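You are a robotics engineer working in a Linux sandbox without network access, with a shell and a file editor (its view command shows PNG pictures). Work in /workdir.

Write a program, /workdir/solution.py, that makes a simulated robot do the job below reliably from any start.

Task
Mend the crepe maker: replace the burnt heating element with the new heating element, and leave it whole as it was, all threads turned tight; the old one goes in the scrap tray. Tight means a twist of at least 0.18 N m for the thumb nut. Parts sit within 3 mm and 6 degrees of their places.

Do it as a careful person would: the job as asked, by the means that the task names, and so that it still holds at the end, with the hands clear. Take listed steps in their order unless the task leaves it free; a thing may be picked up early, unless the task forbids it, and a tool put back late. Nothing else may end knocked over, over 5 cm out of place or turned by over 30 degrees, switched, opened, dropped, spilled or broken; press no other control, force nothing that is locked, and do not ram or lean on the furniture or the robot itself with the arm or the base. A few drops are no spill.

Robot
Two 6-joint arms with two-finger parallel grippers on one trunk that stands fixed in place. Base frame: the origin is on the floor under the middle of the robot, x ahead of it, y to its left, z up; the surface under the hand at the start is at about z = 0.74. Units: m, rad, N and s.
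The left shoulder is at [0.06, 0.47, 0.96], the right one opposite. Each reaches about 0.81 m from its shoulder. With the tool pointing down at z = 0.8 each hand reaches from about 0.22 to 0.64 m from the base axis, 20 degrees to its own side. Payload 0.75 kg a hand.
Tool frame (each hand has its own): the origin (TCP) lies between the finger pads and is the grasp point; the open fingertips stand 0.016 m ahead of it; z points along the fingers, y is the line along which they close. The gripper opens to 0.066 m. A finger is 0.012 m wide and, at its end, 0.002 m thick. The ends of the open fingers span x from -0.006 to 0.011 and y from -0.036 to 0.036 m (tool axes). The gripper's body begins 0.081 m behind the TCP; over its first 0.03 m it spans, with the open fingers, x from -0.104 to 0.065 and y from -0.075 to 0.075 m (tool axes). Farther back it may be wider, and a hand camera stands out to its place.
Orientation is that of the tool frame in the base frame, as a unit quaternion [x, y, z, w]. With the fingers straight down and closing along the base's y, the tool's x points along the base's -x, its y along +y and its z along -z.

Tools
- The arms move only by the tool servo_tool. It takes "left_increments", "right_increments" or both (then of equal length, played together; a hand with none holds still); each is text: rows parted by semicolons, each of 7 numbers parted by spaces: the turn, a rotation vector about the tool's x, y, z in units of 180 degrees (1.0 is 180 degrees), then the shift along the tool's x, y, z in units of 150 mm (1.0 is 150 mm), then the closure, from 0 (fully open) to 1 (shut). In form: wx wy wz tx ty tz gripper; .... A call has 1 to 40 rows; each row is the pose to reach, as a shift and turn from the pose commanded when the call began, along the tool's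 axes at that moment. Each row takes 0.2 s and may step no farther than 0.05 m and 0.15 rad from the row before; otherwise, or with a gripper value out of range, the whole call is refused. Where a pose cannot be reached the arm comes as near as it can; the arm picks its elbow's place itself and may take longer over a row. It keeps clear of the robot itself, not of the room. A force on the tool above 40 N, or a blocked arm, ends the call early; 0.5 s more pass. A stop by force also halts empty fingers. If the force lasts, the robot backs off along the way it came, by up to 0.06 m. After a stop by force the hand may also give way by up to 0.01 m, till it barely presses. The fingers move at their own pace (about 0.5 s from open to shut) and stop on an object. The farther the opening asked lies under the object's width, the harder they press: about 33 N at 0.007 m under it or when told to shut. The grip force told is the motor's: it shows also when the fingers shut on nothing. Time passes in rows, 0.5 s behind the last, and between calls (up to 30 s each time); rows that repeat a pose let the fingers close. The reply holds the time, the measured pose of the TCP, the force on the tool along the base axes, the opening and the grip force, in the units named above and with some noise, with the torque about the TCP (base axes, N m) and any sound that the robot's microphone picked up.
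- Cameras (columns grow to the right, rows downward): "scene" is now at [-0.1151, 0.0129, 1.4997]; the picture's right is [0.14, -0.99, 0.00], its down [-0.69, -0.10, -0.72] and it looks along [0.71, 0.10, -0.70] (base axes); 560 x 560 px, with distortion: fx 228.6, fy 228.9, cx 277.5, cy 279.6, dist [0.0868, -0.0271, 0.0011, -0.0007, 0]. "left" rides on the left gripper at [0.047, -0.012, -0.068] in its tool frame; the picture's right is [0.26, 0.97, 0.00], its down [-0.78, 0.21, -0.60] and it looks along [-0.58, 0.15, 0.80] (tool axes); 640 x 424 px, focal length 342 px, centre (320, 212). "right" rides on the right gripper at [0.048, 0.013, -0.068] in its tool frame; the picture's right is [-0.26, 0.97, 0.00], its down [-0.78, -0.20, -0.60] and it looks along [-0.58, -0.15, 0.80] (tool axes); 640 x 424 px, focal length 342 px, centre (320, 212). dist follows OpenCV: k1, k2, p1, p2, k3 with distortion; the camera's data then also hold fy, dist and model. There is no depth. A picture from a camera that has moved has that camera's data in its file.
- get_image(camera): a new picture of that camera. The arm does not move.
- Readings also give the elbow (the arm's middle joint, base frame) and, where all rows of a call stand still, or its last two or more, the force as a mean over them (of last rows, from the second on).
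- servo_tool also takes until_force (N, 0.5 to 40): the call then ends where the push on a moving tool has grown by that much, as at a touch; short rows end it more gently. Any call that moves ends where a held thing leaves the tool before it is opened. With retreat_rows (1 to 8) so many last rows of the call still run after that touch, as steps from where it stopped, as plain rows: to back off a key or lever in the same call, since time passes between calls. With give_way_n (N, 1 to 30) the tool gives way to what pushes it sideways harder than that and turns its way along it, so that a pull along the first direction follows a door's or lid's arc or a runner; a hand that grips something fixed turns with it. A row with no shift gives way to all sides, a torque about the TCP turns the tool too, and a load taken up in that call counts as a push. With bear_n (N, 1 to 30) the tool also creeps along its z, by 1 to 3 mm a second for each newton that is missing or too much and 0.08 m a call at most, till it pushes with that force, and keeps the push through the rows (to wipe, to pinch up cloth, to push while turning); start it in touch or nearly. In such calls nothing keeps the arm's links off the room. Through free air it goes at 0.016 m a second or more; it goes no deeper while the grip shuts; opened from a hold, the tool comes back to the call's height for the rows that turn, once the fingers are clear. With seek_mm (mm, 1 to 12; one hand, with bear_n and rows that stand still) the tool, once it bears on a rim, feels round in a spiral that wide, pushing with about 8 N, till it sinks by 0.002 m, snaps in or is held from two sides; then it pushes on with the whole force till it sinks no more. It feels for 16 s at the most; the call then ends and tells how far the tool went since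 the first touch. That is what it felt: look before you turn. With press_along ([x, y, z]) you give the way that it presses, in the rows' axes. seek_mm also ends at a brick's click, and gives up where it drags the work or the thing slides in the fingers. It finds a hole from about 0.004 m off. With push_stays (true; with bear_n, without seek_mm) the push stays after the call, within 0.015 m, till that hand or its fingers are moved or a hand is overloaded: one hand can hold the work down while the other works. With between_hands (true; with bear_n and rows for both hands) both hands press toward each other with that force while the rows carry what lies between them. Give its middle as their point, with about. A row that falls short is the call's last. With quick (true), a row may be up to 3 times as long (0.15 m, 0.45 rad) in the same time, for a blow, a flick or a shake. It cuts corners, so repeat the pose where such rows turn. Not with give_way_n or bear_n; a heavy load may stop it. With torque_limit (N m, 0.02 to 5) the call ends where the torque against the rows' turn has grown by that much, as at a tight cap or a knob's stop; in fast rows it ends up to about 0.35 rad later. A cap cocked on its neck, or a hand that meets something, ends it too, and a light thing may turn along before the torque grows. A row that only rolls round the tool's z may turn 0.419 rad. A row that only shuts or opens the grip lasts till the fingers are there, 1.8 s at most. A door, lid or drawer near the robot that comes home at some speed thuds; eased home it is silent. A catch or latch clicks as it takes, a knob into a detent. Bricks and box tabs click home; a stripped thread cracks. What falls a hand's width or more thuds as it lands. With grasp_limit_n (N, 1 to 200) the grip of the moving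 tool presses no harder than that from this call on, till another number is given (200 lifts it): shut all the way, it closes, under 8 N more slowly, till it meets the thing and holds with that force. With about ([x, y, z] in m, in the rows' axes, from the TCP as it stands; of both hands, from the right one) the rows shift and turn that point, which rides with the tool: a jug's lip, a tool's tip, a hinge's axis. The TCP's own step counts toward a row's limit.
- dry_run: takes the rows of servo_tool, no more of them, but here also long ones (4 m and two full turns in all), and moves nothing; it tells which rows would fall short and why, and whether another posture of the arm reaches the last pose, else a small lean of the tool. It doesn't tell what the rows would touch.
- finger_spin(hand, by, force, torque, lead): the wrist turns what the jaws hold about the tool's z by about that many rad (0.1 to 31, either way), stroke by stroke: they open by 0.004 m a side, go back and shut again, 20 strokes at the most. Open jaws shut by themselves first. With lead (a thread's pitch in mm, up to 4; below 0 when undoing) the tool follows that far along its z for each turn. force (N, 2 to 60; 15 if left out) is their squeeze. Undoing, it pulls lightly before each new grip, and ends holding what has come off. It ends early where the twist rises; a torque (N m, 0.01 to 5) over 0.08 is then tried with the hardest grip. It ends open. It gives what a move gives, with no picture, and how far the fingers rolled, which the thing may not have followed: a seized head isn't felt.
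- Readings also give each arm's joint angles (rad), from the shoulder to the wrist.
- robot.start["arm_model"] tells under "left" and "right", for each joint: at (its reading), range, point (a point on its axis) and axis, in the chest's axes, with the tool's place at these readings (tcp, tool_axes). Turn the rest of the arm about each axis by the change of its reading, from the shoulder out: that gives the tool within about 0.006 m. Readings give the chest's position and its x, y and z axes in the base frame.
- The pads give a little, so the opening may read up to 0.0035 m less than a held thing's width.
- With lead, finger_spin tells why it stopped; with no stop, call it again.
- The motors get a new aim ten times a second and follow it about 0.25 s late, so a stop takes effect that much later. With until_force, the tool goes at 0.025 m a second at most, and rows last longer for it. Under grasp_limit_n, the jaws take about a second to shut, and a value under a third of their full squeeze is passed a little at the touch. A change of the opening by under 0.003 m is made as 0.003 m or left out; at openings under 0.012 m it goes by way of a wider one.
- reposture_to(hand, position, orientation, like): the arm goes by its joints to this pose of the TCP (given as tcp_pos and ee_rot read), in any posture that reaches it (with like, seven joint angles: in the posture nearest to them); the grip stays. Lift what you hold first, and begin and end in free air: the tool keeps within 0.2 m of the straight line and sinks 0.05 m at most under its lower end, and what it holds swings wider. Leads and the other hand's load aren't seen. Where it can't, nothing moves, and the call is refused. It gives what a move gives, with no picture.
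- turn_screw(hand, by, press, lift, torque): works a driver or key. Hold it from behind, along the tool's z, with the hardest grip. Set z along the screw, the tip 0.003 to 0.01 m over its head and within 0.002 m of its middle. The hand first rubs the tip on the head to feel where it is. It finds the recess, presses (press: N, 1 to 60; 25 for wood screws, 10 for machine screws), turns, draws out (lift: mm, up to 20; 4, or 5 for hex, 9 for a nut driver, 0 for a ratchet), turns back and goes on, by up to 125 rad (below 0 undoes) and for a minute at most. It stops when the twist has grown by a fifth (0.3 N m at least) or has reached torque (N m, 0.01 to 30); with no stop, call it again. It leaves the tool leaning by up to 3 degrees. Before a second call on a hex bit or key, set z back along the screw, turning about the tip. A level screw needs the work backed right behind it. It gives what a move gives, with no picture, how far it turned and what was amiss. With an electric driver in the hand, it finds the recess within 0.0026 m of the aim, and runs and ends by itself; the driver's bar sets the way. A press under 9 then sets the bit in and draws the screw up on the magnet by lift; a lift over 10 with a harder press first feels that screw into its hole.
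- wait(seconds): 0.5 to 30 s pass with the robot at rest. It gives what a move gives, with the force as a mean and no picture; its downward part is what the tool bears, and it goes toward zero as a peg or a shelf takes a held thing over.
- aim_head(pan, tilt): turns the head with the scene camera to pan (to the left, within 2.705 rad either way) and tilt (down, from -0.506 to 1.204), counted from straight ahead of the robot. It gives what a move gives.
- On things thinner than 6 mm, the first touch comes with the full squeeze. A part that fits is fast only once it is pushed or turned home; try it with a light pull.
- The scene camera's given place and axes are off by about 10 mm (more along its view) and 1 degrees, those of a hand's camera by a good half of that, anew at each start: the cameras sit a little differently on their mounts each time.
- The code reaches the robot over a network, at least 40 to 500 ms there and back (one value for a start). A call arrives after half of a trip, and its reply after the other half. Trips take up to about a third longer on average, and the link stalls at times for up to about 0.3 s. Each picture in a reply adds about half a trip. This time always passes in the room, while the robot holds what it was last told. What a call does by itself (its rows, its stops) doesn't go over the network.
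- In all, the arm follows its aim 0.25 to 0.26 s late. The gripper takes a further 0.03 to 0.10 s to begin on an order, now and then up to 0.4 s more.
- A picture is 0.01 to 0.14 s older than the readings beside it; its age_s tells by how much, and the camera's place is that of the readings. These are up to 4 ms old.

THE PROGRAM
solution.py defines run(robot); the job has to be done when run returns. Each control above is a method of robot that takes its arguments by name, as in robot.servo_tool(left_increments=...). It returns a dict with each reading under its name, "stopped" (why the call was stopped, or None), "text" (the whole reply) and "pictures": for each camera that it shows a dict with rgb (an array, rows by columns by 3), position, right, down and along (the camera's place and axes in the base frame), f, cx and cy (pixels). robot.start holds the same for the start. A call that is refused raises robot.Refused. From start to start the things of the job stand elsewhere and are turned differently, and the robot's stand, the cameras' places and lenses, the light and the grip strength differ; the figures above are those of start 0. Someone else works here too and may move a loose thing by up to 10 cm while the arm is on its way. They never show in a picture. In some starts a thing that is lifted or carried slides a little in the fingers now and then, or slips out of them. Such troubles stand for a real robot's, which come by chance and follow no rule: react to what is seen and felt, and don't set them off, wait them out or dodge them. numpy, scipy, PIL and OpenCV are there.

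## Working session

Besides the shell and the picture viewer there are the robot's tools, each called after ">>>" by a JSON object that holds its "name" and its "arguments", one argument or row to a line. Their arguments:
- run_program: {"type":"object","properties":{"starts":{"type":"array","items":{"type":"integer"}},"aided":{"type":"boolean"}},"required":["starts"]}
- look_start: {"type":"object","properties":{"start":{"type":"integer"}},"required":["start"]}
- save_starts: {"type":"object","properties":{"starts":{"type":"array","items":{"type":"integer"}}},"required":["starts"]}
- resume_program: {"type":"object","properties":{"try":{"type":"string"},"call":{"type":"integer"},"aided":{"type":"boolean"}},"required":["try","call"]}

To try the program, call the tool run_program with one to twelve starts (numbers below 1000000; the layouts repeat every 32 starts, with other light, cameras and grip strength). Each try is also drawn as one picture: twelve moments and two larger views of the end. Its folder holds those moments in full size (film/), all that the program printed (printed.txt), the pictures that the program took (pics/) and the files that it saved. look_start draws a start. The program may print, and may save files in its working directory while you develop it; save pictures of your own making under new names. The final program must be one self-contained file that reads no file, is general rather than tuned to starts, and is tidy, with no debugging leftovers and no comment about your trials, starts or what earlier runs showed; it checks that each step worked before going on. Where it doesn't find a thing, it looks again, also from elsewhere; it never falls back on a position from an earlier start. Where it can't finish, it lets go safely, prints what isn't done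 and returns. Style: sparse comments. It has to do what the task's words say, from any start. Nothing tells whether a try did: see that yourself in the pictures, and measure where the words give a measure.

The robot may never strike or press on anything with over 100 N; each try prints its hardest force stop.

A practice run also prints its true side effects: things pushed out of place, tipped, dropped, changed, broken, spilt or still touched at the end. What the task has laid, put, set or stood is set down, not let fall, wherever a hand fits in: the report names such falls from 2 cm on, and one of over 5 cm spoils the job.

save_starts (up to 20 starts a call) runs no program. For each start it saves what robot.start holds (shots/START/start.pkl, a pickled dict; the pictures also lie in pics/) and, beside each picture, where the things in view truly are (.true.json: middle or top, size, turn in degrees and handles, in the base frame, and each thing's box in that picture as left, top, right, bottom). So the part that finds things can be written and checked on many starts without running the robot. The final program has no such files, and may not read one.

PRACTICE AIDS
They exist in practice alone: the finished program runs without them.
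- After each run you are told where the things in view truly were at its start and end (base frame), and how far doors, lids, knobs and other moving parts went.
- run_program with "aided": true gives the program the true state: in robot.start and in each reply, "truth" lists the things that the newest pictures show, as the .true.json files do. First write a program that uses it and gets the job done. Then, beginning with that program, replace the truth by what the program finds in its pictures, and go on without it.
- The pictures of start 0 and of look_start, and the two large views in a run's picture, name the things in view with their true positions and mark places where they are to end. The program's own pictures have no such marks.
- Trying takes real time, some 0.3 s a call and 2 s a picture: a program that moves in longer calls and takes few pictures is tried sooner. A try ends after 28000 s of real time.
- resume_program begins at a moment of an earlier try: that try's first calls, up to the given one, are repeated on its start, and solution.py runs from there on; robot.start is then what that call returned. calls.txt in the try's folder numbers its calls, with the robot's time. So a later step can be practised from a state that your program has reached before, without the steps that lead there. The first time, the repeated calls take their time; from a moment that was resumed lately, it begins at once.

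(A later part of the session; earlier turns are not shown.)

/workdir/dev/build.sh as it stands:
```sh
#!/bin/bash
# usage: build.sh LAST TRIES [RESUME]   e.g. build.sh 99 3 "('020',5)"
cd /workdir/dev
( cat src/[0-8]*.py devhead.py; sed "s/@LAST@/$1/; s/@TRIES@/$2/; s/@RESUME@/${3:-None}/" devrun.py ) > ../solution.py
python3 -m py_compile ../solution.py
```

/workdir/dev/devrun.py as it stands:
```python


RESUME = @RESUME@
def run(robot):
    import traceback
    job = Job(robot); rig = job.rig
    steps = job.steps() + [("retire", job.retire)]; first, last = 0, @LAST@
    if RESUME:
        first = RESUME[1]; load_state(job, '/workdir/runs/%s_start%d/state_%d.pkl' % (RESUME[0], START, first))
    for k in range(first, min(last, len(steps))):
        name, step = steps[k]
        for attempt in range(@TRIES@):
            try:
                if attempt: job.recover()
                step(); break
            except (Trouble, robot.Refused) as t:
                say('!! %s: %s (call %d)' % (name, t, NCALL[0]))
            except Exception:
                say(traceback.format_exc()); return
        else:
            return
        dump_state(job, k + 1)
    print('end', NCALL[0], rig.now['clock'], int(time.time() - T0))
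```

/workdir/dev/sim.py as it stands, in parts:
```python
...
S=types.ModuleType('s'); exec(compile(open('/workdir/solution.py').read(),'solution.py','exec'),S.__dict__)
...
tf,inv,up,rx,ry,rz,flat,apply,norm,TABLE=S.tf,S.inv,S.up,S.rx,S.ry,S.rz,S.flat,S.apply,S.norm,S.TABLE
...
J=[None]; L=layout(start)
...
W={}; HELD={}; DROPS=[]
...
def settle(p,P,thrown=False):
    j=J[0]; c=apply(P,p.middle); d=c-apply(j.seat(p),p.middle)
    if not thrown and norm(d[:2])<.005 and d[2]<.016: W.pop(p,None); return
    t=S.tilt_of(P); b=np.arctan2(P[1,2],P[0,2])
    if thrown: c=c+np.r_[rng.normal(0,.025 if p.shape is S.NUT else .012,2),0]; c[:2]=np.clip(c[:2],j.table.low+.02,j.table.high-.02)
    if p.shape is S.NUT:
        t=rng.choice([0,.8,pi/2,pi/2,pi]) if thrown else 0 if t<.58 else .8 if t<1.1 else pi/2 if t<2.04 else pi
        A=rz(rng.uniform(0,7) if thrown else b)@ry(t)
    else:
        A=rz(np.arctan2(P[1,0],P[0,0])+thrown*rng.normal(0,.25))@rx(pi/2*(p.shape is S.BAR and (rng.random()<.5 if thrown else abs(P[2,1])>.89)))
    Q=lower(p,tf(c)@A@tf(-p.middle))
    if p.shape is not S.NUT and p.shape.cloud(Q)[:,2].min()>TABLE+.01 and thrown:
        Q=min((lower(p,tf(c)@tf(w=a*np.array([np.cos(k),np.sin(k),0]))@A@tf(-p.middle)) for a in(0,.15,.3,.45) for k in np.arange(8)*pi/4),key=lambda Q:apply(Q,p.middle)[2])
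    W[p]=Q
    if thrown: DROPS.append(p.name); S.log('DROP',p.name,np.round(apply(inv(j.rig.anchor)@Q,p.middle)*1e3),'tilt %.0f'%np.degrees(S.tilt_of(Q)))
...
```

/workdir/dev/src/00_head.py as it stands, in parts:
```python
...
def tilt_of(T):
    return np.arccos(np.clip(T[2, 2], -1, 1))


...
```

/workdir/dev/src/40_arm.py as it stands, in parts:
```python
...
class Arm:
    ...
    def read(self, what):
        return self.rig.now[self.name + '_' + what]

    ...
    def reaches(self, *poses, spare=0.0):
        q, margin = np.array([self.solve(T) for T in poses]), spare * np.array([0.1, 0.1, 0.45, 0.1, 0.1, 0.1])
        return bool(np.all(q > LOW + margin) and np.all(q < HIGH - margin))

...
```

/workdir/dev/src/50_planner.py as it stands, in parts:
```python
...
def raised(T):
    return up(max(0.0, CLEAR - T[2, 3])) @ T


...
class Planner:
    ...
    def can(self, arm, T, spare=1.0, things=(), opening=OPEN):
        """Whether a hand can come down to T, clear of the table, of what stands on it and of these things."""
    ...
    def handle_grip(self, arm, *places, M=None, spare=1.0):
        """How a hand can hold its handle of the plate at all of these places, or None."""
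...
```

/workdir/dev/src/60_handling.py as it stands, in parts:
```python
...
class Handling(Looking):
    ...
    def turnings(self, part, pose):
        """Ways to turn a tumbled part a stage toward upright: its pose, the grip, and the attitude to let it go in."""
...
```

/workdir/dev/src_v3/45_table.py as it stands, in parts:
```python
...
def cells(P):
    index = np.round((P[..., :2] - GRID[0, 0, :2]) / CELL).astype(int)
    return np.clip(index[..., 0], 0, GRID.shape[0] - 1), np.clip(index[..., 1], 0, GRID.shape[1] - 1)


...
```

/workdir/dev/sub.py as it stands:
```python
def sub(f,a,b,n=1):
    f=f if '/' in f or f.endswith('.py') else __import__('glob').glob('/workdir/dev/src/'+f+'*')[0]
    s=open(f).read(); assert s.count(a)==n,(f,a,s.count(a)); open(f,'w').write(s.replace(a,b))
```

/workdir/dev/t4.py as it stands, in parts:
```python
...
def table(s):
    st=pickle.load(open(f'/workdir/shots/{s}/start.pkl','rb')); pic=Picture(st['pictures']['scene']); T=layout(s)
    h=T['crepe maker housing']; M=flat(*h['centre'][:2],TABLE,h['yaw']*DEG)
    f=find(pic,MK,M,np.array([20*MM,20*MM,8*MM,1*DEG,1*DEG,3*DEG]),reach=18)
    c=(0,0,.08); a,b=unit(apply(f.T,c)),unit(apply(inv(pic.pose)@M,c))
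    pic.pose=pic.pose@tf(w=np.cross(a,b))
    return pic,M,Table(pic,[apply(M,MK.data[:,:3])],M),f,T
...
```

```bash
cd /workdir/dev; cat > /tmp/e.py <<'E'
from sub import sub
sub('70','''        options = {arm: (self.handle_grip(arm, plate.pose, other_end, spare=s) for s in (1.0, 0.6, 0.2)) for arm in self.arms}
        return {arm: next((G for G in options[arm] if G is not None), None) for arm in self.arms[::-1]}
''','''        options = {arm: [self.handle_grip(arm, plate.pose, other_end, spare=s) for s in (1.0, 0.6, 0.2)] for arm in self.arms}
        return {arm: next((G for G in options[arm] if G is not None), None) for arm in self.arms[::-1]}
''')
E
python3 - < /tmp/e.py; ./build.sh 99 4; time (seq 0 31 | xargs -P2 -I{} python3 sim.py {} 2>&1 | cut -c1-220)
```

```text
0 !! plug the new element in: the new element is not down in its seat (call 222)
0 !! plug the new element in: the new element is not down in its seat (call 252)
0 !! plug the new element in: the new element is not down in its seat (call 288)
0 !! plug the new element in: the new element is not down in its seat (call 318)
0 left out: ['new element', 'left thumb nut', 'right thumb nut', 'plate', 'inner thumb nut', 'clamp bar'] 514 s [318] [120] 0 drops cpu 4
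1 !! plug the new element in: the new element is not down in its seat (call 224)
1 !! plug the new element in: the new element is not down in its seat (call 254)
1 !! plug the new element in: the new element is not down in its seat (call 284)
1 !! plug the new element in: the new element is not down in its seat (call 314)
1 left out: ['new element', 'left thumb nut', 'right thumb nut', 'plate', 'inner thumb nut', 'clamp bar'] 517 s [314] [118] 0 drops cpu 5
2 !! plug the new element in: the new element is not down in its seat (call 226)
2 !! plug the new element in: the new element is not down in its seat (call 256)
2 !! plug the new element in: the new element is not down in its seat (call 286)
2 !! plug the new element in: the new element is not down in its seat (call 316)
2 left out: ['new element', 'left thumb nut', 'right thumb nut', 'plate', 'inner thumb nut', 'clamp bar'] 512 s [316] [119] 0 drops cpu 4
3 !! plug the new element in: the new element is not down in its seat (call 236)
3 !! plug the new element in: the new element is not down in its seat (call 266)
3 !! plug the new element in: the new element is not down in its seat (call 300)
3 !! plug the new element in: the new element is not down in its seat (call 334)
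3 left out: ['new element', 'left thumb nut', 'right thumb nut', 'plate', 'inner thumb nut', 'clamp bar'] 553 s [334] [123] 0 drops cpu 4
4 !! plug the new element in: the new element is not down in its seat (call 227)
4 !! plug the new element in: the new element is not down in its seat (call 257)
4 !! plug the new element in: the new element is not down in its seat (call 287)
4 !! plug the new element in: the new element is not down in its seat (call 317)
4 left out: ['new element', 'left thumb nut', 'right thumb nut', 'plate', 'inner thumb nut', 'clamp bar'] 515 s [317] [119] 0 drops cpu 4
5 !! plug the new element in: the new element is not down in its seat (call 226)
5 !! plug the new element in: the new element is not down in its seat (call 256)
5 !! plug the new element in: the new element is not down in its seat (call 286)
5 !! plug the new element in: the new element is not down in its seat (call 316)
5 left out: ['new element', 'left thumb nut', 'right thumb nut', 'plate', 'inner thumb nut', 'clamp bar'] 511 s [316] [119] 0 drops cpu 4
6 !! plug the new element in: the new element is not down in its seat (call 223)
6 !! plug the new element in: the new element is not down in its seat (call 253)
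6 !! plug the new element in: the new element is not down in its seat (call 283)
6 !! plug the new element in: the new element is not down in its seat (call 313)
6 left out: ['new element', 'left thumb nut', 'right thumb nut', 'plate', 'inner thumb nut', 'clamp bar'] 518 s [313] [117] 0 drops cpu 4
7 !! plug the new element in: the new element is not down in its seat (call 229)
7 !! plug the new element in: the new element is not down in its seat (call 259)
7 !! plug the new element in: the new element is not down in its seat (call 289)
7 !! plug the new element in: the new element is not down in its seat (call 319)
7 left out: ['new element', 'left thumb nut', 'right thumb nut', 'plate', 'inner thumb nut', 'clamp bar'] 523 s [319] [118] 0 drops cpu 7
8 !! plug the new element in: the new element is not down in its seat (call 209)
8 !! plug the new element in: the new element is not down in its seat (call 239)
8 !! plug the new element in: the new element is not down in its seat (call 275)
8 !! plug the new element in: the new element is not down in its seat (call 305)
8 left out: ['new element', 'left thumb nut', 'right thumb nut', 'plate', 'inner thumb nut', 'clamp bar'] 498 s [305] [116] 0 drops cpu 4
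9 !! plug the new element in: the new element is not down in its seat (call 235)
9 !! plug the new element in: the new element is not down in its seat (call 265)
9 !! plug the new element in: the new element is not down in its seat (call 295)
9 !! plug the new element in: the new element is not down in its seat (call 325)
9 left out: ['new element', 'left thumb nut', 'right thumb nut', 'plate', 'inner thumb nut', 'clamp bar'] 535 s [325] [120] 0 drops cpu 4
10 !! plug the new element in: the new element is not down in its seat (call 236)
10 !! plug the new element in: the new element is not down in its seat (call 266)
10 !! plug the new element in: the new element is not down in its seat (call 296)
10 !! plug the new element in: the new element is not down in its seat (call 326)
10 left out: ['new element', 'left thumb nut', 'right thumb nut', 'plate', 'inner thumb nut', 'clamp bar'] 550 s [326] [119] 0 drops cpu 4
11 !! plug the new element in: the new element is not down in its seat (call 233)
11 !! plug the new element in: the new element is not down in its seat (call 263)
11 !! plug the new element in: the new element is not down in its seat (call 293)
11 !! plug the new element in: the new element is not down in its seat (call 323)
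11 left out: ['new element', 'left thumb nut', 'right thumb nut', 'plate', 'inner thumb nut', 'clamp bar'] 530 s [323] [119] 0 drops cpu 4
12 !! plug the new element in: the new element is not down in its seat (call 221)
12 !! plug the new element in: the new element is not down in its seat (call 251)
12 !! plug the new element in: the new element is not down in its seat (call 281)
12 !! plug the new element in: the new element is not down in its seat (call 317)
12 left out: ['new element', 'left thumb nut', 'right thumb nut', 'plate', 'inner thumb nut', 'clamp bar'] 511 s [317] [120] 0 drops cpu 5
14 !! plug the new element in: the new element is not down in its seat (call 223)
14 !! plug the new element in: the new element is not down in its seat (call 253)
14 !! plug the new element in: the new element is not down in its seat (call 283)
14 !! plug the new element in: the new element is not down in its seat (call 313)
14 left out: ['new element', 'left thumb nut', 'right thumb nut', 'plate', 'inner thumb nut', 'clamp bar'] 521 s [313] [117] 0 drops cpu 4
13 !! plug the new element in: the new element is not down in its seat (call 224)
13 !! plug the new element in: the new element is not down in its seat (call 254)
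13 !! plug the new element in: the new element is not down in its seat (call 284)
13 !! plug the new element in: the new element is not down in its seat (call 314)
13 left out: ['new element', 'left thumb nut', 'right thumb nut', 'plate', 'inner thumb nut', 'clamp bar'] 528 s [314] [118] 0 drops cpu 8
15 !! plug the new element in: the new element is not down in its seat (call 235)
15 !! plug the new element in: the new element is not down in its seat (call 265)
15 !! plug the new element in: the new element is not down in its seat (call 295)
15 !! plug the new element in: the new element is not down in its seat (call 325)
15 left out: ['new element', 'left thumb nut', 'right thumb nut', 'plate', 'inner thumb nut', 'clamp bar'] 534 s [325] [119] 0 drops cpu 5
16 !! plug the new element in: the new element is not down in its seat (call 228)
16 !! plug the new element in: the new element is not down in its seat (call 258)
16 !! plug the new element in: the new element is not down in its seat (call 288)
16 !! plug the new element in: the new element is not down in its seat (call 318)
16 left out: ['new element', 'left thumb nut', 'right thumb nut', 'plate', 'inner thumb nut', 'clamp bar'] 518 s [318] [117] 0 drops cpu 6
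17 !! plug the new element in: the new element is not down in its seat (call 233)
17 !! plug the new element in: the new element is not down in its seat (call 263)
17 !! plug the new element in: the new element is not down in its seat (call 293)
17 !! plug the new element in: the new element is not down in its seat (call 323)
17 left out: ['new element', 'left thumb nut', 'right thumb nut', 'plate', 'inner thumb nut', 'clamp bar'] 531 s [323] [119] 0 drops cpu 4
18 !! plug the new element in: the new element is not down in its seat (call 223)
18 !! plug the new element in: the new element is not down in its seat (call 253)
18 !! plug the new element in: the new element is not down in its seat (call 283)
18 !! plug the new element in: the new element is not down in its seat (call 313)
18 left out: ['new element', 'left thumb nut', 'right thumb nut', 'plate', 'inner thumb nut', 'clamp bar'] 519 s [313] [118] 0 drops cpu 4
19 !! plug the new element in: the new element is not down in its seat (call 223)
19 !! plug the new element in: the new element is not down in its seat (call 253)
19 !! plug the new element in: the new element is not down in its seat (call 283)
19 !! plug the new element in: the new element is not down in its seat (call 313)
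19 left out: ['new element', 'left thumb nut', 'right thumb nut', 'plate', 'inner thumb nut', 'clamp bar'] 515 s [313] [118] 0 drops cpu 5
20 !! plug the new element in: the new element is not down in its seat (call 223)
20 !! plug the new element in: the new element is not down in its seat (call 253)
20 !! plug the new element in: the new element is not down in its seat (call 283)
20 !! plug the new element in: the new element is not down in its seat (call 313)
20 left out: ['new element', 'left thumb nut', 'right thumb nut', 'plate', 'inner thumb nut', 'clamp bar'] 519 s [313] [117] 0 drops cpu 4
21 !! plug the new element in: the new element is not down in its seat (call 238)
21 !! plug the new element in: the new element is not down in its seat (call 268)
21 !! plug the new element in: the new element is not down in its seat (call 298)
21 !! plug the new element in: the new element is not down in its seat (call 328)
21 left out: ['new element', 'left thumb nut', 'right thumb nut', 'plate', 'inner thumb nut', 'clamp bar'] 531 s [328] [119] 0 drops cpu 5
22 !! plug the new element in: the new element is not down in its seat (call 224)
22 !! plug the new element in: the new element is not down in its seat (call 254)
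22 !! plug the new element in: the new element is not down in its seat (call 284)
22 !! plug the new element in: the new element is not down in its seat (call 314)
22 left out: ['new element', 'left thumb nut', 'right thumb nut', 'plate', 'inner thumb nut', 'clamp bar'] 510 s [314] [117] 0 drops cpu 4
23 !! plug the new element in: the new element is not down in its seat (call 214)
23 !! plug the new element in: the new element is not down in its seat (call 244)
23 !! plug the new element in: the new element is not down in its seat (call 274)
23 !! plug the new element in: the new element is not down in its seat (call 304)
23 left out: ['new element', 'left thumb nut', 'right thumb nut', 'plate', 'inner thumb nut', 'clamp bar'] 502 s [304] [114] 0 drops cpu 4
24 !! plug the new element in: the new element is not down in its seat (call 234)
24 !! plug the new element in: the new element is not down in its seat (call 264)
24 !! plug the new element in: the new element is not down in its seat (call 300)
24 !! plug the new element in: the new element is not down in its seat (call 330)
24 left out: ['new element', 'left thumb nut', 'right thumb nut', 'plate', 'inner thumb nut', 'clamp bar'] 535 s [330] [122] 0 drops cpu 5
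25 !! plug the new element in: the new element is not down in its seat (call 222)
25 !! plug the new element in: the new element is not down in its seat (call 252)
25 !! plug the new element in: the new element is not down in its seat (call 288)
25 !! plug the new element in: the new element is not down in its seat (call 318)
25 left out: ['new element', 'left thumb nut', 'right thumb nut', 'plate', 'inner thumb nut', 'clamp bar'] 513 s [318] [120] 0 drops cpu 4
26 !! plug the new element in: the new element is not down in its seat (call 223)
26 !! plug the new element in: the new element is not down in its seat (call 259)
26 !! plug the new element in: the new element is not down in its seat (call 289)
26 !! plug the new element in: the new element is not down in its seat (call 319)
26 left out: ['new element', 'left thumb nut', 'right thumb nut', 'plate', 'inner thumb nut', 'clamp bar'] 515 s [319] [120] 0 drops cpu 5
27 !! plug the new element in: the new element is not down in its seat (call 222)
27 !! plug the new element in: the new element is not down in its seat (call 252)
27 !! plug the new element in: the new element is not down in its seat (call 282)
27 !! plug the new element in: the new element is not down in its seat (call 312)
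27 left out: ['new element', 'left thumb nut', 'right thumb nut', 'plate', 'inner thumb nut', 'clamp bar'] 519 s [312] [117] 0 drops cpu 4
28 !! plug the new element in: the new element is not down in its seat (call 227)
28 !! plug the new element in: the new element is not down in its seat (call 257)
28 !! plug the new element in: the new element is not down in its seat (call 287)
28 !! plug the new element in: the new element is not down in its seat (call 317)
28 left out: ['new element', 'left thumb nut', 'right thumb nut', 'plate', 'inner thumb nut', 'clamp bar'] 512 s [317] [119] 0 drops cpu 4
29 !! plug the new element in: the new element is not down in its seat (call 228)
29 !! plug the new element in: the new element is not down in its seat (call 258)
29 !! plug the new element in: the new element is not down in its seat (call 288)
29 !! plug the new element in: the new element is not down in its seat (call 318)
29 left out: ['new element', 'left thumb nut', 'right thumb nut', 'plate', 'inner thumb nut', 'clamp bar'] 512 s [318] [119] 0 drops cpu 4
30 !! plug the new element in: the new element is not down in its seat (call 222)
30 !! plug the new element in: the new element is not down in its seat (call 252)
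30 !! plug the new element in: the new element is not down in its seat (call 282)
30 !! plug the new element in: the new element is not down in its seat (call 312)
30 left out: ['new element', 'left thumb nut', 'right thumb nut', 'plate', 'inner thumb nut', 'clamp bar'] 505 s [312] [117] 0 drops cpu 4
31 !! plug the new element in: the new element is not down in its seat (call 223)
31 !! plug the new element in: the new element is not down in its seat (call 253)
31 !! plug the new element in: the new element is not down in its seat (call 283)
31 !! plug the new element in: the new element is not down in its seat (call 313)
31 left out: ['new element', 'left thumb nut', 'right thumb nut', 'plate', 'inner thumb nut', 'clamp bar'] 508 s [313] [115] 0 drops cpu 4
real	1m21.295s
user	2m36.154s
sys	0m3.218s
```

```bash
cd /workdir/dev; cat > /tmp/e.py <<'E'
from sub import sub
sub('sim.py',"if not thrown and norm(d[:2])<.005 and d[2]<.016:","if not thrown and norm(d[:2])<(.005 if d[2]>-.004 else .04) and d[2]<.016:")
E
python3 - < /tmp/e.py; time (seq 0 31 | xargs -P2 -I{} python3 sim.py {} 2>&1 | cut -c1-220 | head -70)
```

```text
end 429 719.8000000000002 5
0 left out: [] 720 s [429] [159] 0 drops cpu 6
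end 435 722.4999999999995 7
1 left out: [] 722 s [435] [162] 0 drops cpu 7
end 436 721.2999999999997 5
2 left out: [] 721 s [436] [163] 0 drops cpu 6
end 454 776.0999999999996 5
3 left out: [] 776 s [454] [163] 0 drops cpu 6
end 430 718.0999999999999 6
4 left out: [] 718 s [430] [159] 0 drops cpu 6
end 436 719.2999999999995 6
5 left out: [] 719 s [436] [163] 0 drops cpu 6
end 429 724.1 6
6 left out: [] 724 s [429] [158] 0 drops cpu 6
end 439 727.2999999999995 9
7 left out: [] 727 s [439] [162] 0 drops cpu 9
end 421 704.4 6
8 left out: [] 704 s [421] [157] 0 drops cpu 6
end 461 771.7999999999996 6
9 left out: [] 772 s [461] [167] 0 drops cpu 6
end 460 778.5999999999991 6
10 left out: [] 779 s [460] [166] 0 drops cpu 6
end 450 749.5999999999999 5
11 left out: [] 750 s [450] [162] 0 drops cpu 6
end 432 712.3999999999996 6
12 left out: [] 712 s [432] [162] 0 drops cpu 6
end 435 730.8000000000001 5
14 left out: [] 731 s [435] [161] 0 drops cpu 6
end 429 727.8999999999994 9
13 left out: [] 728 s [429] [160] 0 drops cpu 10
end 455 753.0999999999991 6
15 left out: [] 753 s [455] [164] 0 drops cpu 6
end 433 723.3999999999995 7
16 left out: [] 723 s [433] [157] 0 drops cpu 8
end 466 766.8999999999996 5
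17 left out: [] 767 s [466] [167] 0 drops cpu 6
end 432 753.1999999999998 6
18 left out: [] 753 s [432] [160] 0 drops cpu 6
end 436 725.6999999999999 6
19 left out: [] 726 s [436] [163] 0 drops cpu 6
end 434 729.4 5
20 left out: [] 729 s [434] [160] 0 drops cpu 6
end 481 782.9999999999992 7
21 left out: [] 783 s [481] [169] 0 drops cpu 8
end 441 729.7999999999997 5
22 left out: [] 730 s [441] [161] 0 drops cpu 6
end 407 680.6000000000001 4
23 left out: [] 681 s [407] [153] 0 drops cpu 5
end 454 756.8999999999996 6
24 left out: [] 757 s [454] [163] 0 drops cpu 7
end 429 715.8000000000003 5
25 left out: [] 716 s [429] [159] 0 drops cpu 6
end 432 719.9999999999999 6
26 left out: [] 720 s [432] [160] 0 drops cpu 7
end 440 730.2000000000002 5
27 left out: [] 730 s [440] [164] 0 drops cpu 6
end 438 719.6999999999997 6
28 left out: [] 720 s [438] [163] 0 drops cpu 6
end 438 717.4999999999999 5
29 left out: [] 717 s [438] [163] 0 drops cpu 6
end 422 690.5000000000002 5
30 left out: [] 691 s [422] [159] 0 drops cpu 6
end 431 720.3999999999999 6
31 left out: [] 720 s [431] [157] 0 drops cpu 6
real	1m50.527s
user	3m30.888s
sys	0m3.329s
```

```bash
cd /workdir/dev; ./build.sh 99 6; time (seq 0 31 | xargs -P2 -I{} python3 sim.py {} 0.25 2>&1 | grep -v '^end' | sed 's/(call [0-9]*)//' | uniq -c | cut -c1-200 | head -120)
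```

```text
      5 1 !! screw the inner thumb nut tight: the inner thumb nut has fallen out of reach 
      1 1 left out: ['left thumb nut', 'right thumb nut', 'plate', 'inner thumb nut'] 593 s [342] [123] 4 drops cpu 6
      1 0 left out: [] 922 s [539] [194] 3 drops cpu 9
      5 2 !! screw the right thumb nut tight: the right thumb nut has fallen out of reach 
      1 2 left out: ['right thumb nut'] 706 s [453] [163] 1 drops cpu 5
      4 3 !! lay the new element ready: the new element is out of reach 
      1 3 left out: ['new element'] 178 s [87] [25] 2 drops cpu 2
      5 5 !! take the clamp bar off: the clamp bar has fallen out of reach 
      1 5 left out: ['new element', 'left thumb nut', 'right thumb nut', 'plate', 'inner thumb nut', 'clamp bar'] 513 s [274] [95] 3 drops cpu 6
      5 4 !! screw the inner thumb nut tight: the inner thumb nut has fallen out of reach 
      1 4 left out: ['left thumb nut', 'right thumb nut', 'plate', 'inner thumb nut'] 565 s [330] [112] 3 drops cpu 7
      1 6 left out: [] 1066 s [655] [226] 3 drops cpu 9
      1 7 left out: [] 980 s [598] [206] 3 drops cpu 11
      5 8 !! take the clamp bar off: the clamp bar has fallen out of reach 
      1 8 left out: ['new element', 'left thumb nut', 'right thumb nut', 'plate', 'inner thumb nut', 'clamp bar'] 363 s [175] [63] 1 drops cpu 4
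      5 10 !! take the right thumb nut off: the right thumb nut has fallen out of reach 
      1 10 left out: ['new element', 'left thumb nut', 'right thumb nut'] 294 s [134] [43] 1 drops cpu 3
      1 9 left out: [] 945 s [555] [197] 2 drops cpu 7
      4 12 !! take the left thumb nut off: the left thumb nut has fallen out of reach 
      1 12 left out: ['new element', 'left thumb nut'] 283 s [131] [43] 4 drops cpu 4
      1 11 left out: [] 1106 s [666] [226] 7 drops cpu 9
      1 14 left out: [] 861 s [500] [181] 4 drops cpu 8
      1 13 left out: [] 1061 s [625] [222] 3 drops cpu 12
      5 15 !! put the clamp bar back: the clamp bar has fallen out of reach 
      1 15 left out: ['left thumb nut', 'right thumb nut', 'plate', 'inner thumb nut', 'clamp bar'] 619 s [349] [114] 2 drops cpu 5
      5 16 !! take the inner thumb nut off: a pose is out of reach of the left arm 
      1 16 left out: ['new element', 'left thumb nut', 'right thumb nut', 'plate', 'inner thumb nut'] 488 s [242] [81] 2 drops cpu 8
      1 17 left out: [] 970 s [594] [203] 5 drops cpu 9
      1 18 left out: [] 824 s [474] [173] 1 drops cpu 6
      1 19 left out: [] 782 s [475] [171] 0 drops cpu 8
      5 20 !! screw the right thumb nut tight: the right thumb nut has fallen out of reach 
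      1 20 left out: ['right thumb nut'] 844 s [521] [187] 6 drops cpu 10
      5 22 !! take the left thumb nut off: the left thumb nut has fallen out of reach 
      1 22 left out: ['new element', 'left thumb nut'] 181 s [87] [28] 1 drops cpu 2
      1 21 left out: [] 990 s [612] [211] 3 drops cpu 9
      4 23 !! lay the new element ready: the new element is out of reach 
      1 23 left out: ['new element'] 152 s [66] [20] 2 drops cpu 4
      5 24 !! take the clamp bar off: the clamp bar has fallen out of reach 
      1 24 left out: ['new element', 'left thumb nut', 'right thumb nut', 'plate', 'inner thumb nut', 'clamp bar'] 517 s [276] [89] 3 drops cpu 5
      1 25 left out: [] 855 s [519] [183] 5 drops cpu 8
      1 27 left out: [] 1054 s [617] [220] 7 drops cpu 8
      1 26 left out: [] 1132 s [686] [233] 6 drops cpu 13
      1 28 left out: [] 1040 s [628] [219] 5 drops cpu 9
      1 29 left out: [] 1089 s [664] [230] 6 drops cpu 10
      4 30 !! take the clamp bar off: the clamp bar has fallen out of reach 
      1 30 left out: ['new element', 'left thumb nut', 'right thumb nut', 'plate', 'inner thumb nut', 'clamp bar'] 473 s [234] [80] 4 drops cpu 7
      5 31 !! lay the burnt element in the scrap tray: a pose is out of reach of the left arm 
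      1 31 left out: [] 870 s [505] [180] 2 drops cpu 12
real	2m9.296s
user	4m3.309s
sys	0m3.319s
```

```bash
cd /tmp; for s in 1 2 3 4 5 8 10 12 15 16 20 22 23 24 30 31; do echo "$s: $(grep DROP sim_start$s/log.txt | tail -1) | $(grep '^found' sim_start$s/log.txt | tail -1) | $(grep '^slide' sim_start$s/log.txt | tail -1| cut -c1-70)"; done
```

```text
1: DROP inner thumb nut [-184.  -26.   14.] tilt 90 | found inner thumb nut [367.2 416.3 753.7  14.2  89.2 -14.2] | slide [419.8 230.9 740.    0.    0.  -85.4] [430. 235. 740.   0.   0. 
2: DROP right thumb nut [-222.  139.   14.] tilt 90 | found right thumb nut [546.6 422.6 753.7  15.2  89.1 -15.2] | slide [ 368.   238.2  740.    -0.    -0.  -104.5] [385. 235. 740.  -0.
3: DROP new element [-153.  107.    4.] tilt 0 | found new element [509.9 368.8 739.5   0.    0.   48.3] | slide [378.4 235.7 740.   -0.   -0.  -99.8] [385. 235. 740.  -0.  -0. 
4: DROP inner thumb nut [-136.   35.   74.] tilt 90 | found inner thumb nut [485.4 353.8 813.7 -81.9  60.1  81.9] | slide [428.3 235.3 740.   -0.   -0.  -97.8] [430. 235. 740.  -0.  -0. 
5: DROP clamp bar [-242. -148.   10.] tilt 90 | found clamp bar [284.5 504.4 750.   67.2 -72.4 -72.4] | slide [ 373.4  237.   740.    -0.    -0.  -102.2] [385. 235. 740.  -0.
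8: DROP clamp bar [-59.  32.  70.] tilt 90 | found clamp bar [437.6 286.7 810.   66.  -74.1 -74.1] | slide [391.4 234.1 740.   -0.   -0.  -99.8] [385. 235. 740.  -0.  -0. 
10: DROP right thumb nut [-137.  135.   14.] tilt 90 | found right thumb nut [524.1 334.7 753.7  22.7  87.9 -22.7] | slide [ 374.6  221.6  740.    -0.    -0.  -101.6] [385. 220. 740.  -0.
12: DROP left thumb nut [-197.  130.   14.] tilt 90 | found left thumb nut [515.6 392.7 753.7   5.5  89.9  -5.5] | slide [403.8 190.3 740.    0.    0.  -88.2] [400. 190. 740.   0.   0. 
15: DROP clamp bar [-367.   18.   10.] tilt 90 | found clamp bar [424.8 607.1 750.   90.   -0.6  -0.6] | slide [423.8 234.7 740.    0.    0.  -87.3] [430. 235. 740.   0.   0. 
16: DROP inner thumb nut [ 11.   4. 104.] tilt 180 | found inner thumb nut [441.7 179.3 856.1 160.8  80.8  -0. ] | slide [437.4 190.2 740.   -0.   -0.  -86.7] [430. 190. 740.   0.   0. 
20: DROP right thumb nut [130. -42.  74.] tilt 90 | found right thumb nut [ 338.1  108.9  813.7 -106.7   34.5  106.7] | slide [ 401.4  231.5  740.    -0.    -0.  -104.3] [385. 235. 740.  -0.
22: DROP left thumb nut [-148.  169.   14.] tilt 46 | found left thumb nut [546.7 356.  745.5   9.7  45.1 -23. ] | slide [ 362.7  236.   740.    -0.    -0.  -100.1] [370. 235. 740.  -0.
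23: DROP new element [ 12. 131.  64.] tilt 0 | found new element [549.9 248.6 799.5   0.    0.  178.1] | 
24: DROP clamp bar [-316.   73.   10.] tilt 90 | found clamp bar [569.2 527.6 750.   85.5 -33.1 -33.1] | slide [ 411.   238.8  740.    -0.    -0.  -105.6] [430. 235. 740.  -0.
30: DROP clamp bar [-357.  -50.   10.] tilt 90 | found clamp bar [517.  570.5 750.   20.2 116.6 116.6] | 
31: DROP burnt element [-256.    8.    4.] tilt 0 | found scrap tray [ 700. -170.  740.    0.    0.    0.] | slide [ 466.4  236.3  740.    -0.    -0.  -100.8] [475. 235. 740.  -0.
```

```bash
cd /workdir/dev; cat >> sim.py <<'E'
if os.environ.get('POST'): exec(open(os.environ['POST']).read())
E
cat > /tmp/post1.py <<'E'
j=J[0]
bad=[p for p in W if p not in(j.tray,) and S.tilt_of(W[p])>.4]
for part in bad:
    things,opening,ways=j.things(part),part.width+S.FINGER_ROOM,j.turnings(part,part.pose)
    def why(arm,T,spare):
        if not arm.reaches(T,S.raised(T),(T+S.raised(T))/2,spare=spare): return 'reach'
        if not j.can(arm,T,spare,(),opening): return 'room' if j.table.room[S.cells(apply(T,S.HAND_RIM))].min()<.012*spare else 'table'
        for k,t in enumerate(things):
            if not j.can(arm,T,spare,[t],opening): return 'thing%d'%k
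        return 'OK'
    from collections import Counter
    print(start,part.name,Counter(why(j.left,P@G,.25) for P,G,_ in ways))
E
for s in 1 2 4 5 8 10 12 15 20 22 24 30; do POST=/tmp/post1.py python3 sim.py $s 0.25 2>&1 | grep Counter; done
```

```text
1 inner thumb nut Counter({'reach': 10, 'thing0': 6})
2 right thumb nut Counter({'reach': 10, 'room': 5, 'thing0': 1})
4 inner thumb nut Counter({'thing0': 16})
5 clamp bar Counter({'OK': 6, 'thing5': 1, 'thing0': 1})
8 clamp bar Counter({'OK': 6, 'thing0': 2})
10 right thumb nut Counter({'reach': 10, 'thing0': 5, 'room': 1})
12 left thumb nut Counter({'reach': 13, 'room': 2, 'thing0': 1})
15 clamp bar Counter({'OK': 8})
20 right thumb nut Counter({'thing0': 15, 'reach': 1})
22 left thumb nut Counter({'reach': 13, 'room': 10, 'thing0': 1})
24 clamp bar Counter({'OK': 4, 'room': 3, 'reach': 1})
30 clamp bar Counter({'OK': 5, 'room': 3})
```

```bash
cd /tmp; grep -n -m1 -B14 -A8 'out of reach of' sim_start31/log.txt | cut -c1-170; echo; grep -n -m1 -B14 -A8 'out of reach of' sim_start16/log.txt | cut -c1-170
```

```text
891-maker 1.00 200 12 [0. 0. 0. 0. 0. 0.] [0. 0. 0. 0. 0. 0.]
892-seek scrap tray 1.00 200 shown 1.00 gap 0.0 [ 700. -170.  751.] tilt 0
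893-found scrap tray [ 700. -170.  740.    0.    0.    0.]
894-#484 801.2 servo_ right=30 R[ 199.8 -700.1  989.9] F[0, 0, 0] T[0, 0, np.float64(0.0)] op 66.0/0   rt6
895-#485 805.3 servo_ left=17 L[495.9 462.6 936.4] F[0, 0, 0] T[0, 0, np.float64(0.0)] op 66.0/0   rt6
896-#486 pic 175 left
897-maker 1.00 200 12 [0. 0. 0. 0. 0. 0.] [ 0. -0.  0.  0. -0. -0.]
898-seek burnt element 1.00 200 shown 1.00 gap 0.0 [522. 486. 744.] tilt 0
899-#487 807.4 servo_ left=7 L[520.1 463.  930. ] F[0, 0, 0] T[0, 0, np.float64(0.0)] op 66.0/0   rt6
900-#488 pic 176 left
901-maker 1.00 200 12 [0. 0. 0. 0. 0. 0.] [ 0. -0.  0.  0.  0.  0.]
902-seek burnt element 1.00 200 shown 1.00 gap 0.0 [522. 486. 744.] tilt 0
903-found burnt element [522.4 486.  739.5   0.    0.   55.2]
904-** in tray [0.2535 0.732  0.0005]
905:** !! lay the burnt element in the scrap tray: a pose is out of reach of the left arm (call 488)
906-#489 808.5 servo_ left=2 right=2 L[520.1 463.  930. ] F[0, 0, 0] T[0, 0, np.float64(0.0)] op 43.7/0 R[ 199.8 -700.1  989.9] F[0, 0, 0] T[0, 0, np.float64(0.0)] op 66.
907-#490 813.2 servo_ left=20 L[199.8 700.2 990.3] F[0, 0, 0] T[0, 0, np.float64(0.0)] op 43.7/0   rt7
908-#491 819.9 servo_ right=30 R[ 577.7 -204.4  965.6] F[0, 0, 0] T[0, 0, np.float64(0.0)] op 66.0/0   rt7
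909-#492 pic 177 right
910-maker 1.00 200 12 [0. 0. 0. 0. 0. 0.] [ 0.  0.  0.  0. -0. -0.]
911-seek scrap tray 1.00 200 shown 1.00 gap 0.0 [ 700. -170.  751.] tilt 0
912-found scrap tray [ 700. -170.  740.    0.    0.    0.]
913-** in tray [0.2535 0.732  0.0005]

397-maker 1.00 200 12 [0. 0. 0. 0. 0. 0.] [-0.  0.  0.  0.  0.  0.]
398-DROP inner thumb nut [ 11.   4. 104.] tilt 180
399-#232 475.7 servo_ left=22 L[437.1 189.5 930. ] F[0, 0, 0] T[0, 0, 0.5] op 0.0/0 left the tool  rt5
400-** !! take the inner thumb nut off: the inner thumb nut has slipped out of the fingers (call 232)
401-#233 476.8 servo_ left=2 right=2 L[437.1 189.5 930. ] F[0, 0, 0] T[0, 0, 0.5] op 0.0/0 R[ 200.  -699.7  989.8] F[0, 0, 0] T[0, 0, np.float64(0.0)] op 66.0/0   rt5
402-#234 479.5 servo_ left=10 L[404.8 192.1 937.5] F[0, 0, 0] T[0, 0, np.float64(0.0)] op 66.0/0   rt5
403-#235 pic 80 left
404-maker 1.00 200 12 [0. 0. 0. 0. 0. 0.] [ 0.  0. -0.  0.  0.  0.]
405-seek inner thumb nut 1.00 200 shown 1.00 gap 0.7 [442. 179. 844.] tilt 180
406-#236 482.2 servo_ left=10 L[415.8 169.8 919.8] F[0, 0, 0] T[0, 0, np.float64(0.0)] op 66.0/0   rt6
407-#237 pic 81 left
408-maker 1.00 200 12 [0. 0. 0. 0. 0. 0.] [0. 0. 0. 0. 0. 0.]
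409-seek inner thumb nut 1.00 200 shown 1.00 gap 0.7 [442. 179. 844.] tilt 180
410-found inner thumb nut [441.7 179.3 856.1 160.8  80.8  -0. ]
411:** !! take the inner thumb nut off: a pose is out of reach of the left arm (call 237)
412-#238 483.3 servo_ left=2 right=2 L[415.8 169.8 919.8] F[0, 0, 0] T[0, 0, np.float64(0.0)] op 45.0/0 R[ 200.  -699.7  989.8] F[0, 0, 0] T[0, 0, np.float64(0.0)] op 66.
413-#239 484.6 servo_ left=3 L[410.1 168.  950.4] F[0, 0, 0] T[0, 0, np.float64(0.0)] op 45.0/0   rt6
414-** !! take the inner thumb nut off: a pose is out of reach of the left arm (call 239)
415-#240 485.7 servo_ left=2 right=2 L[410.1 168.  950.4] F[0, 0, 0] T[0, 0, np.float64(0.0)] op 45.0/0 R[ 200.  -699.7  989.8] F[0, 0, 0] T[0, 0, np.float64(0.0)] op 66.
416-** !! take the inner thumb nut off: a pose is out of reach of the left arm (call 240)
417-#241 486.8 servo_ left=2 right=2 L[410.1 168.  950.4] F[0, 0, 0] T[0, 0, np.float64(0.0)] op 45.0/0 R[ 200.  -699.7  989.8] F[0, 0, 0] T[0, 0, np.float64(0.0)] op 66.
418-** !! take the inner thumb nut off: a pose is out of reach of the left arm (call 241)
419-#242 487.9 servo_ left=2 right=2 L[410.1 168.  950.4] F[0, 0, 0] T[0, 0, np.float64(0.0)] op 45.0/0 R[ 200.  -699.7  989.8] F[0, 0, 0] T[0, 0, np.float64(0.0)] op 66.
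```

```bash
cd /workdir/runs; for r in 015_*; do echo "== $r"; grep -h '!!' $r/log.txt | head -4 | cut -c1-150; done; cat 015_start62/printed.txt | tail -30 | cut -c1-200
```

```text
== 015_start32
** !! lay the new element ready: the fingers missed the new element (call 47)
** !! lay the new element ready: the new element has slipped out of the fingers (call 61)
== 015_start34
** !! screw the inner thumb nut tight: the inner thumb nut has slipped out of the fingers (call 300)
** !! screw the inner thumb nut tight: the inner thumb nut cannot be found (call 327)
== 015_start35
** !! screw the inner thumb nut tight: the inner thumb nut is not where it lay (call 321)
** !! lay the burnt element in the scrap tray: the burnt element has slipped out of the fingers (call 553)
** !! slide the maker back: the maker is not where it was expected (call 587)
** !! slide the maker back: the maker is not where it was expected (call 591)
== 015_start39
** !! lay the new element ready: the new element is not where it lay (call 102)
** !! lay the new element ready: the new element has slipped out of the fingers (call 127)
== 015_start41
** !! slide the maker back: the maker is not where it was expected (call 576)
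** !! slide the maker back: the maker is not where it was expected (call 580)
== 015_start44
** !! lay the new element ready: the new element is not where it lay (call 53)
** !! lay the new element ready: the new element has slipped out of the fingers (call 80)
== 015_start45
** !! lay the new element ready: the fingers missed the new element (call 71)
** !! lay the new element ready: the new element is not where it lay (call 80)
== 015_start48
** !! put the clamp bar back: the clamp bar has slipped out of the fingers (call 278)
** !! put the clamp bar back: the clamp bar cannot be brought to its place (call 292)
== 015_start50
** !! draw the maker within reach: there is no room to lay the parts aside (call 33)
** !! draw the maker within reach: there is no room to lay the parts aside (call 35)
== 015_start53
** !! take the left thumb nut off: the left thumb nut has slipped out of the fingers (call 101)
** !! take the left thumb nut off: the left thumb nut cannot be found (call 124)
== 015_start58
** !! put the plate back: the plate is not where it was expected (call 386)
** !! put the plate back: the maker is not where it was expected (call 424)
== 015_start62
** !! lay the new element ready: the new element is not where it lay (call 30)
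!! lay the new element ready: the new element is not where it lay (call 30)
end 520 1007.9 4567
```

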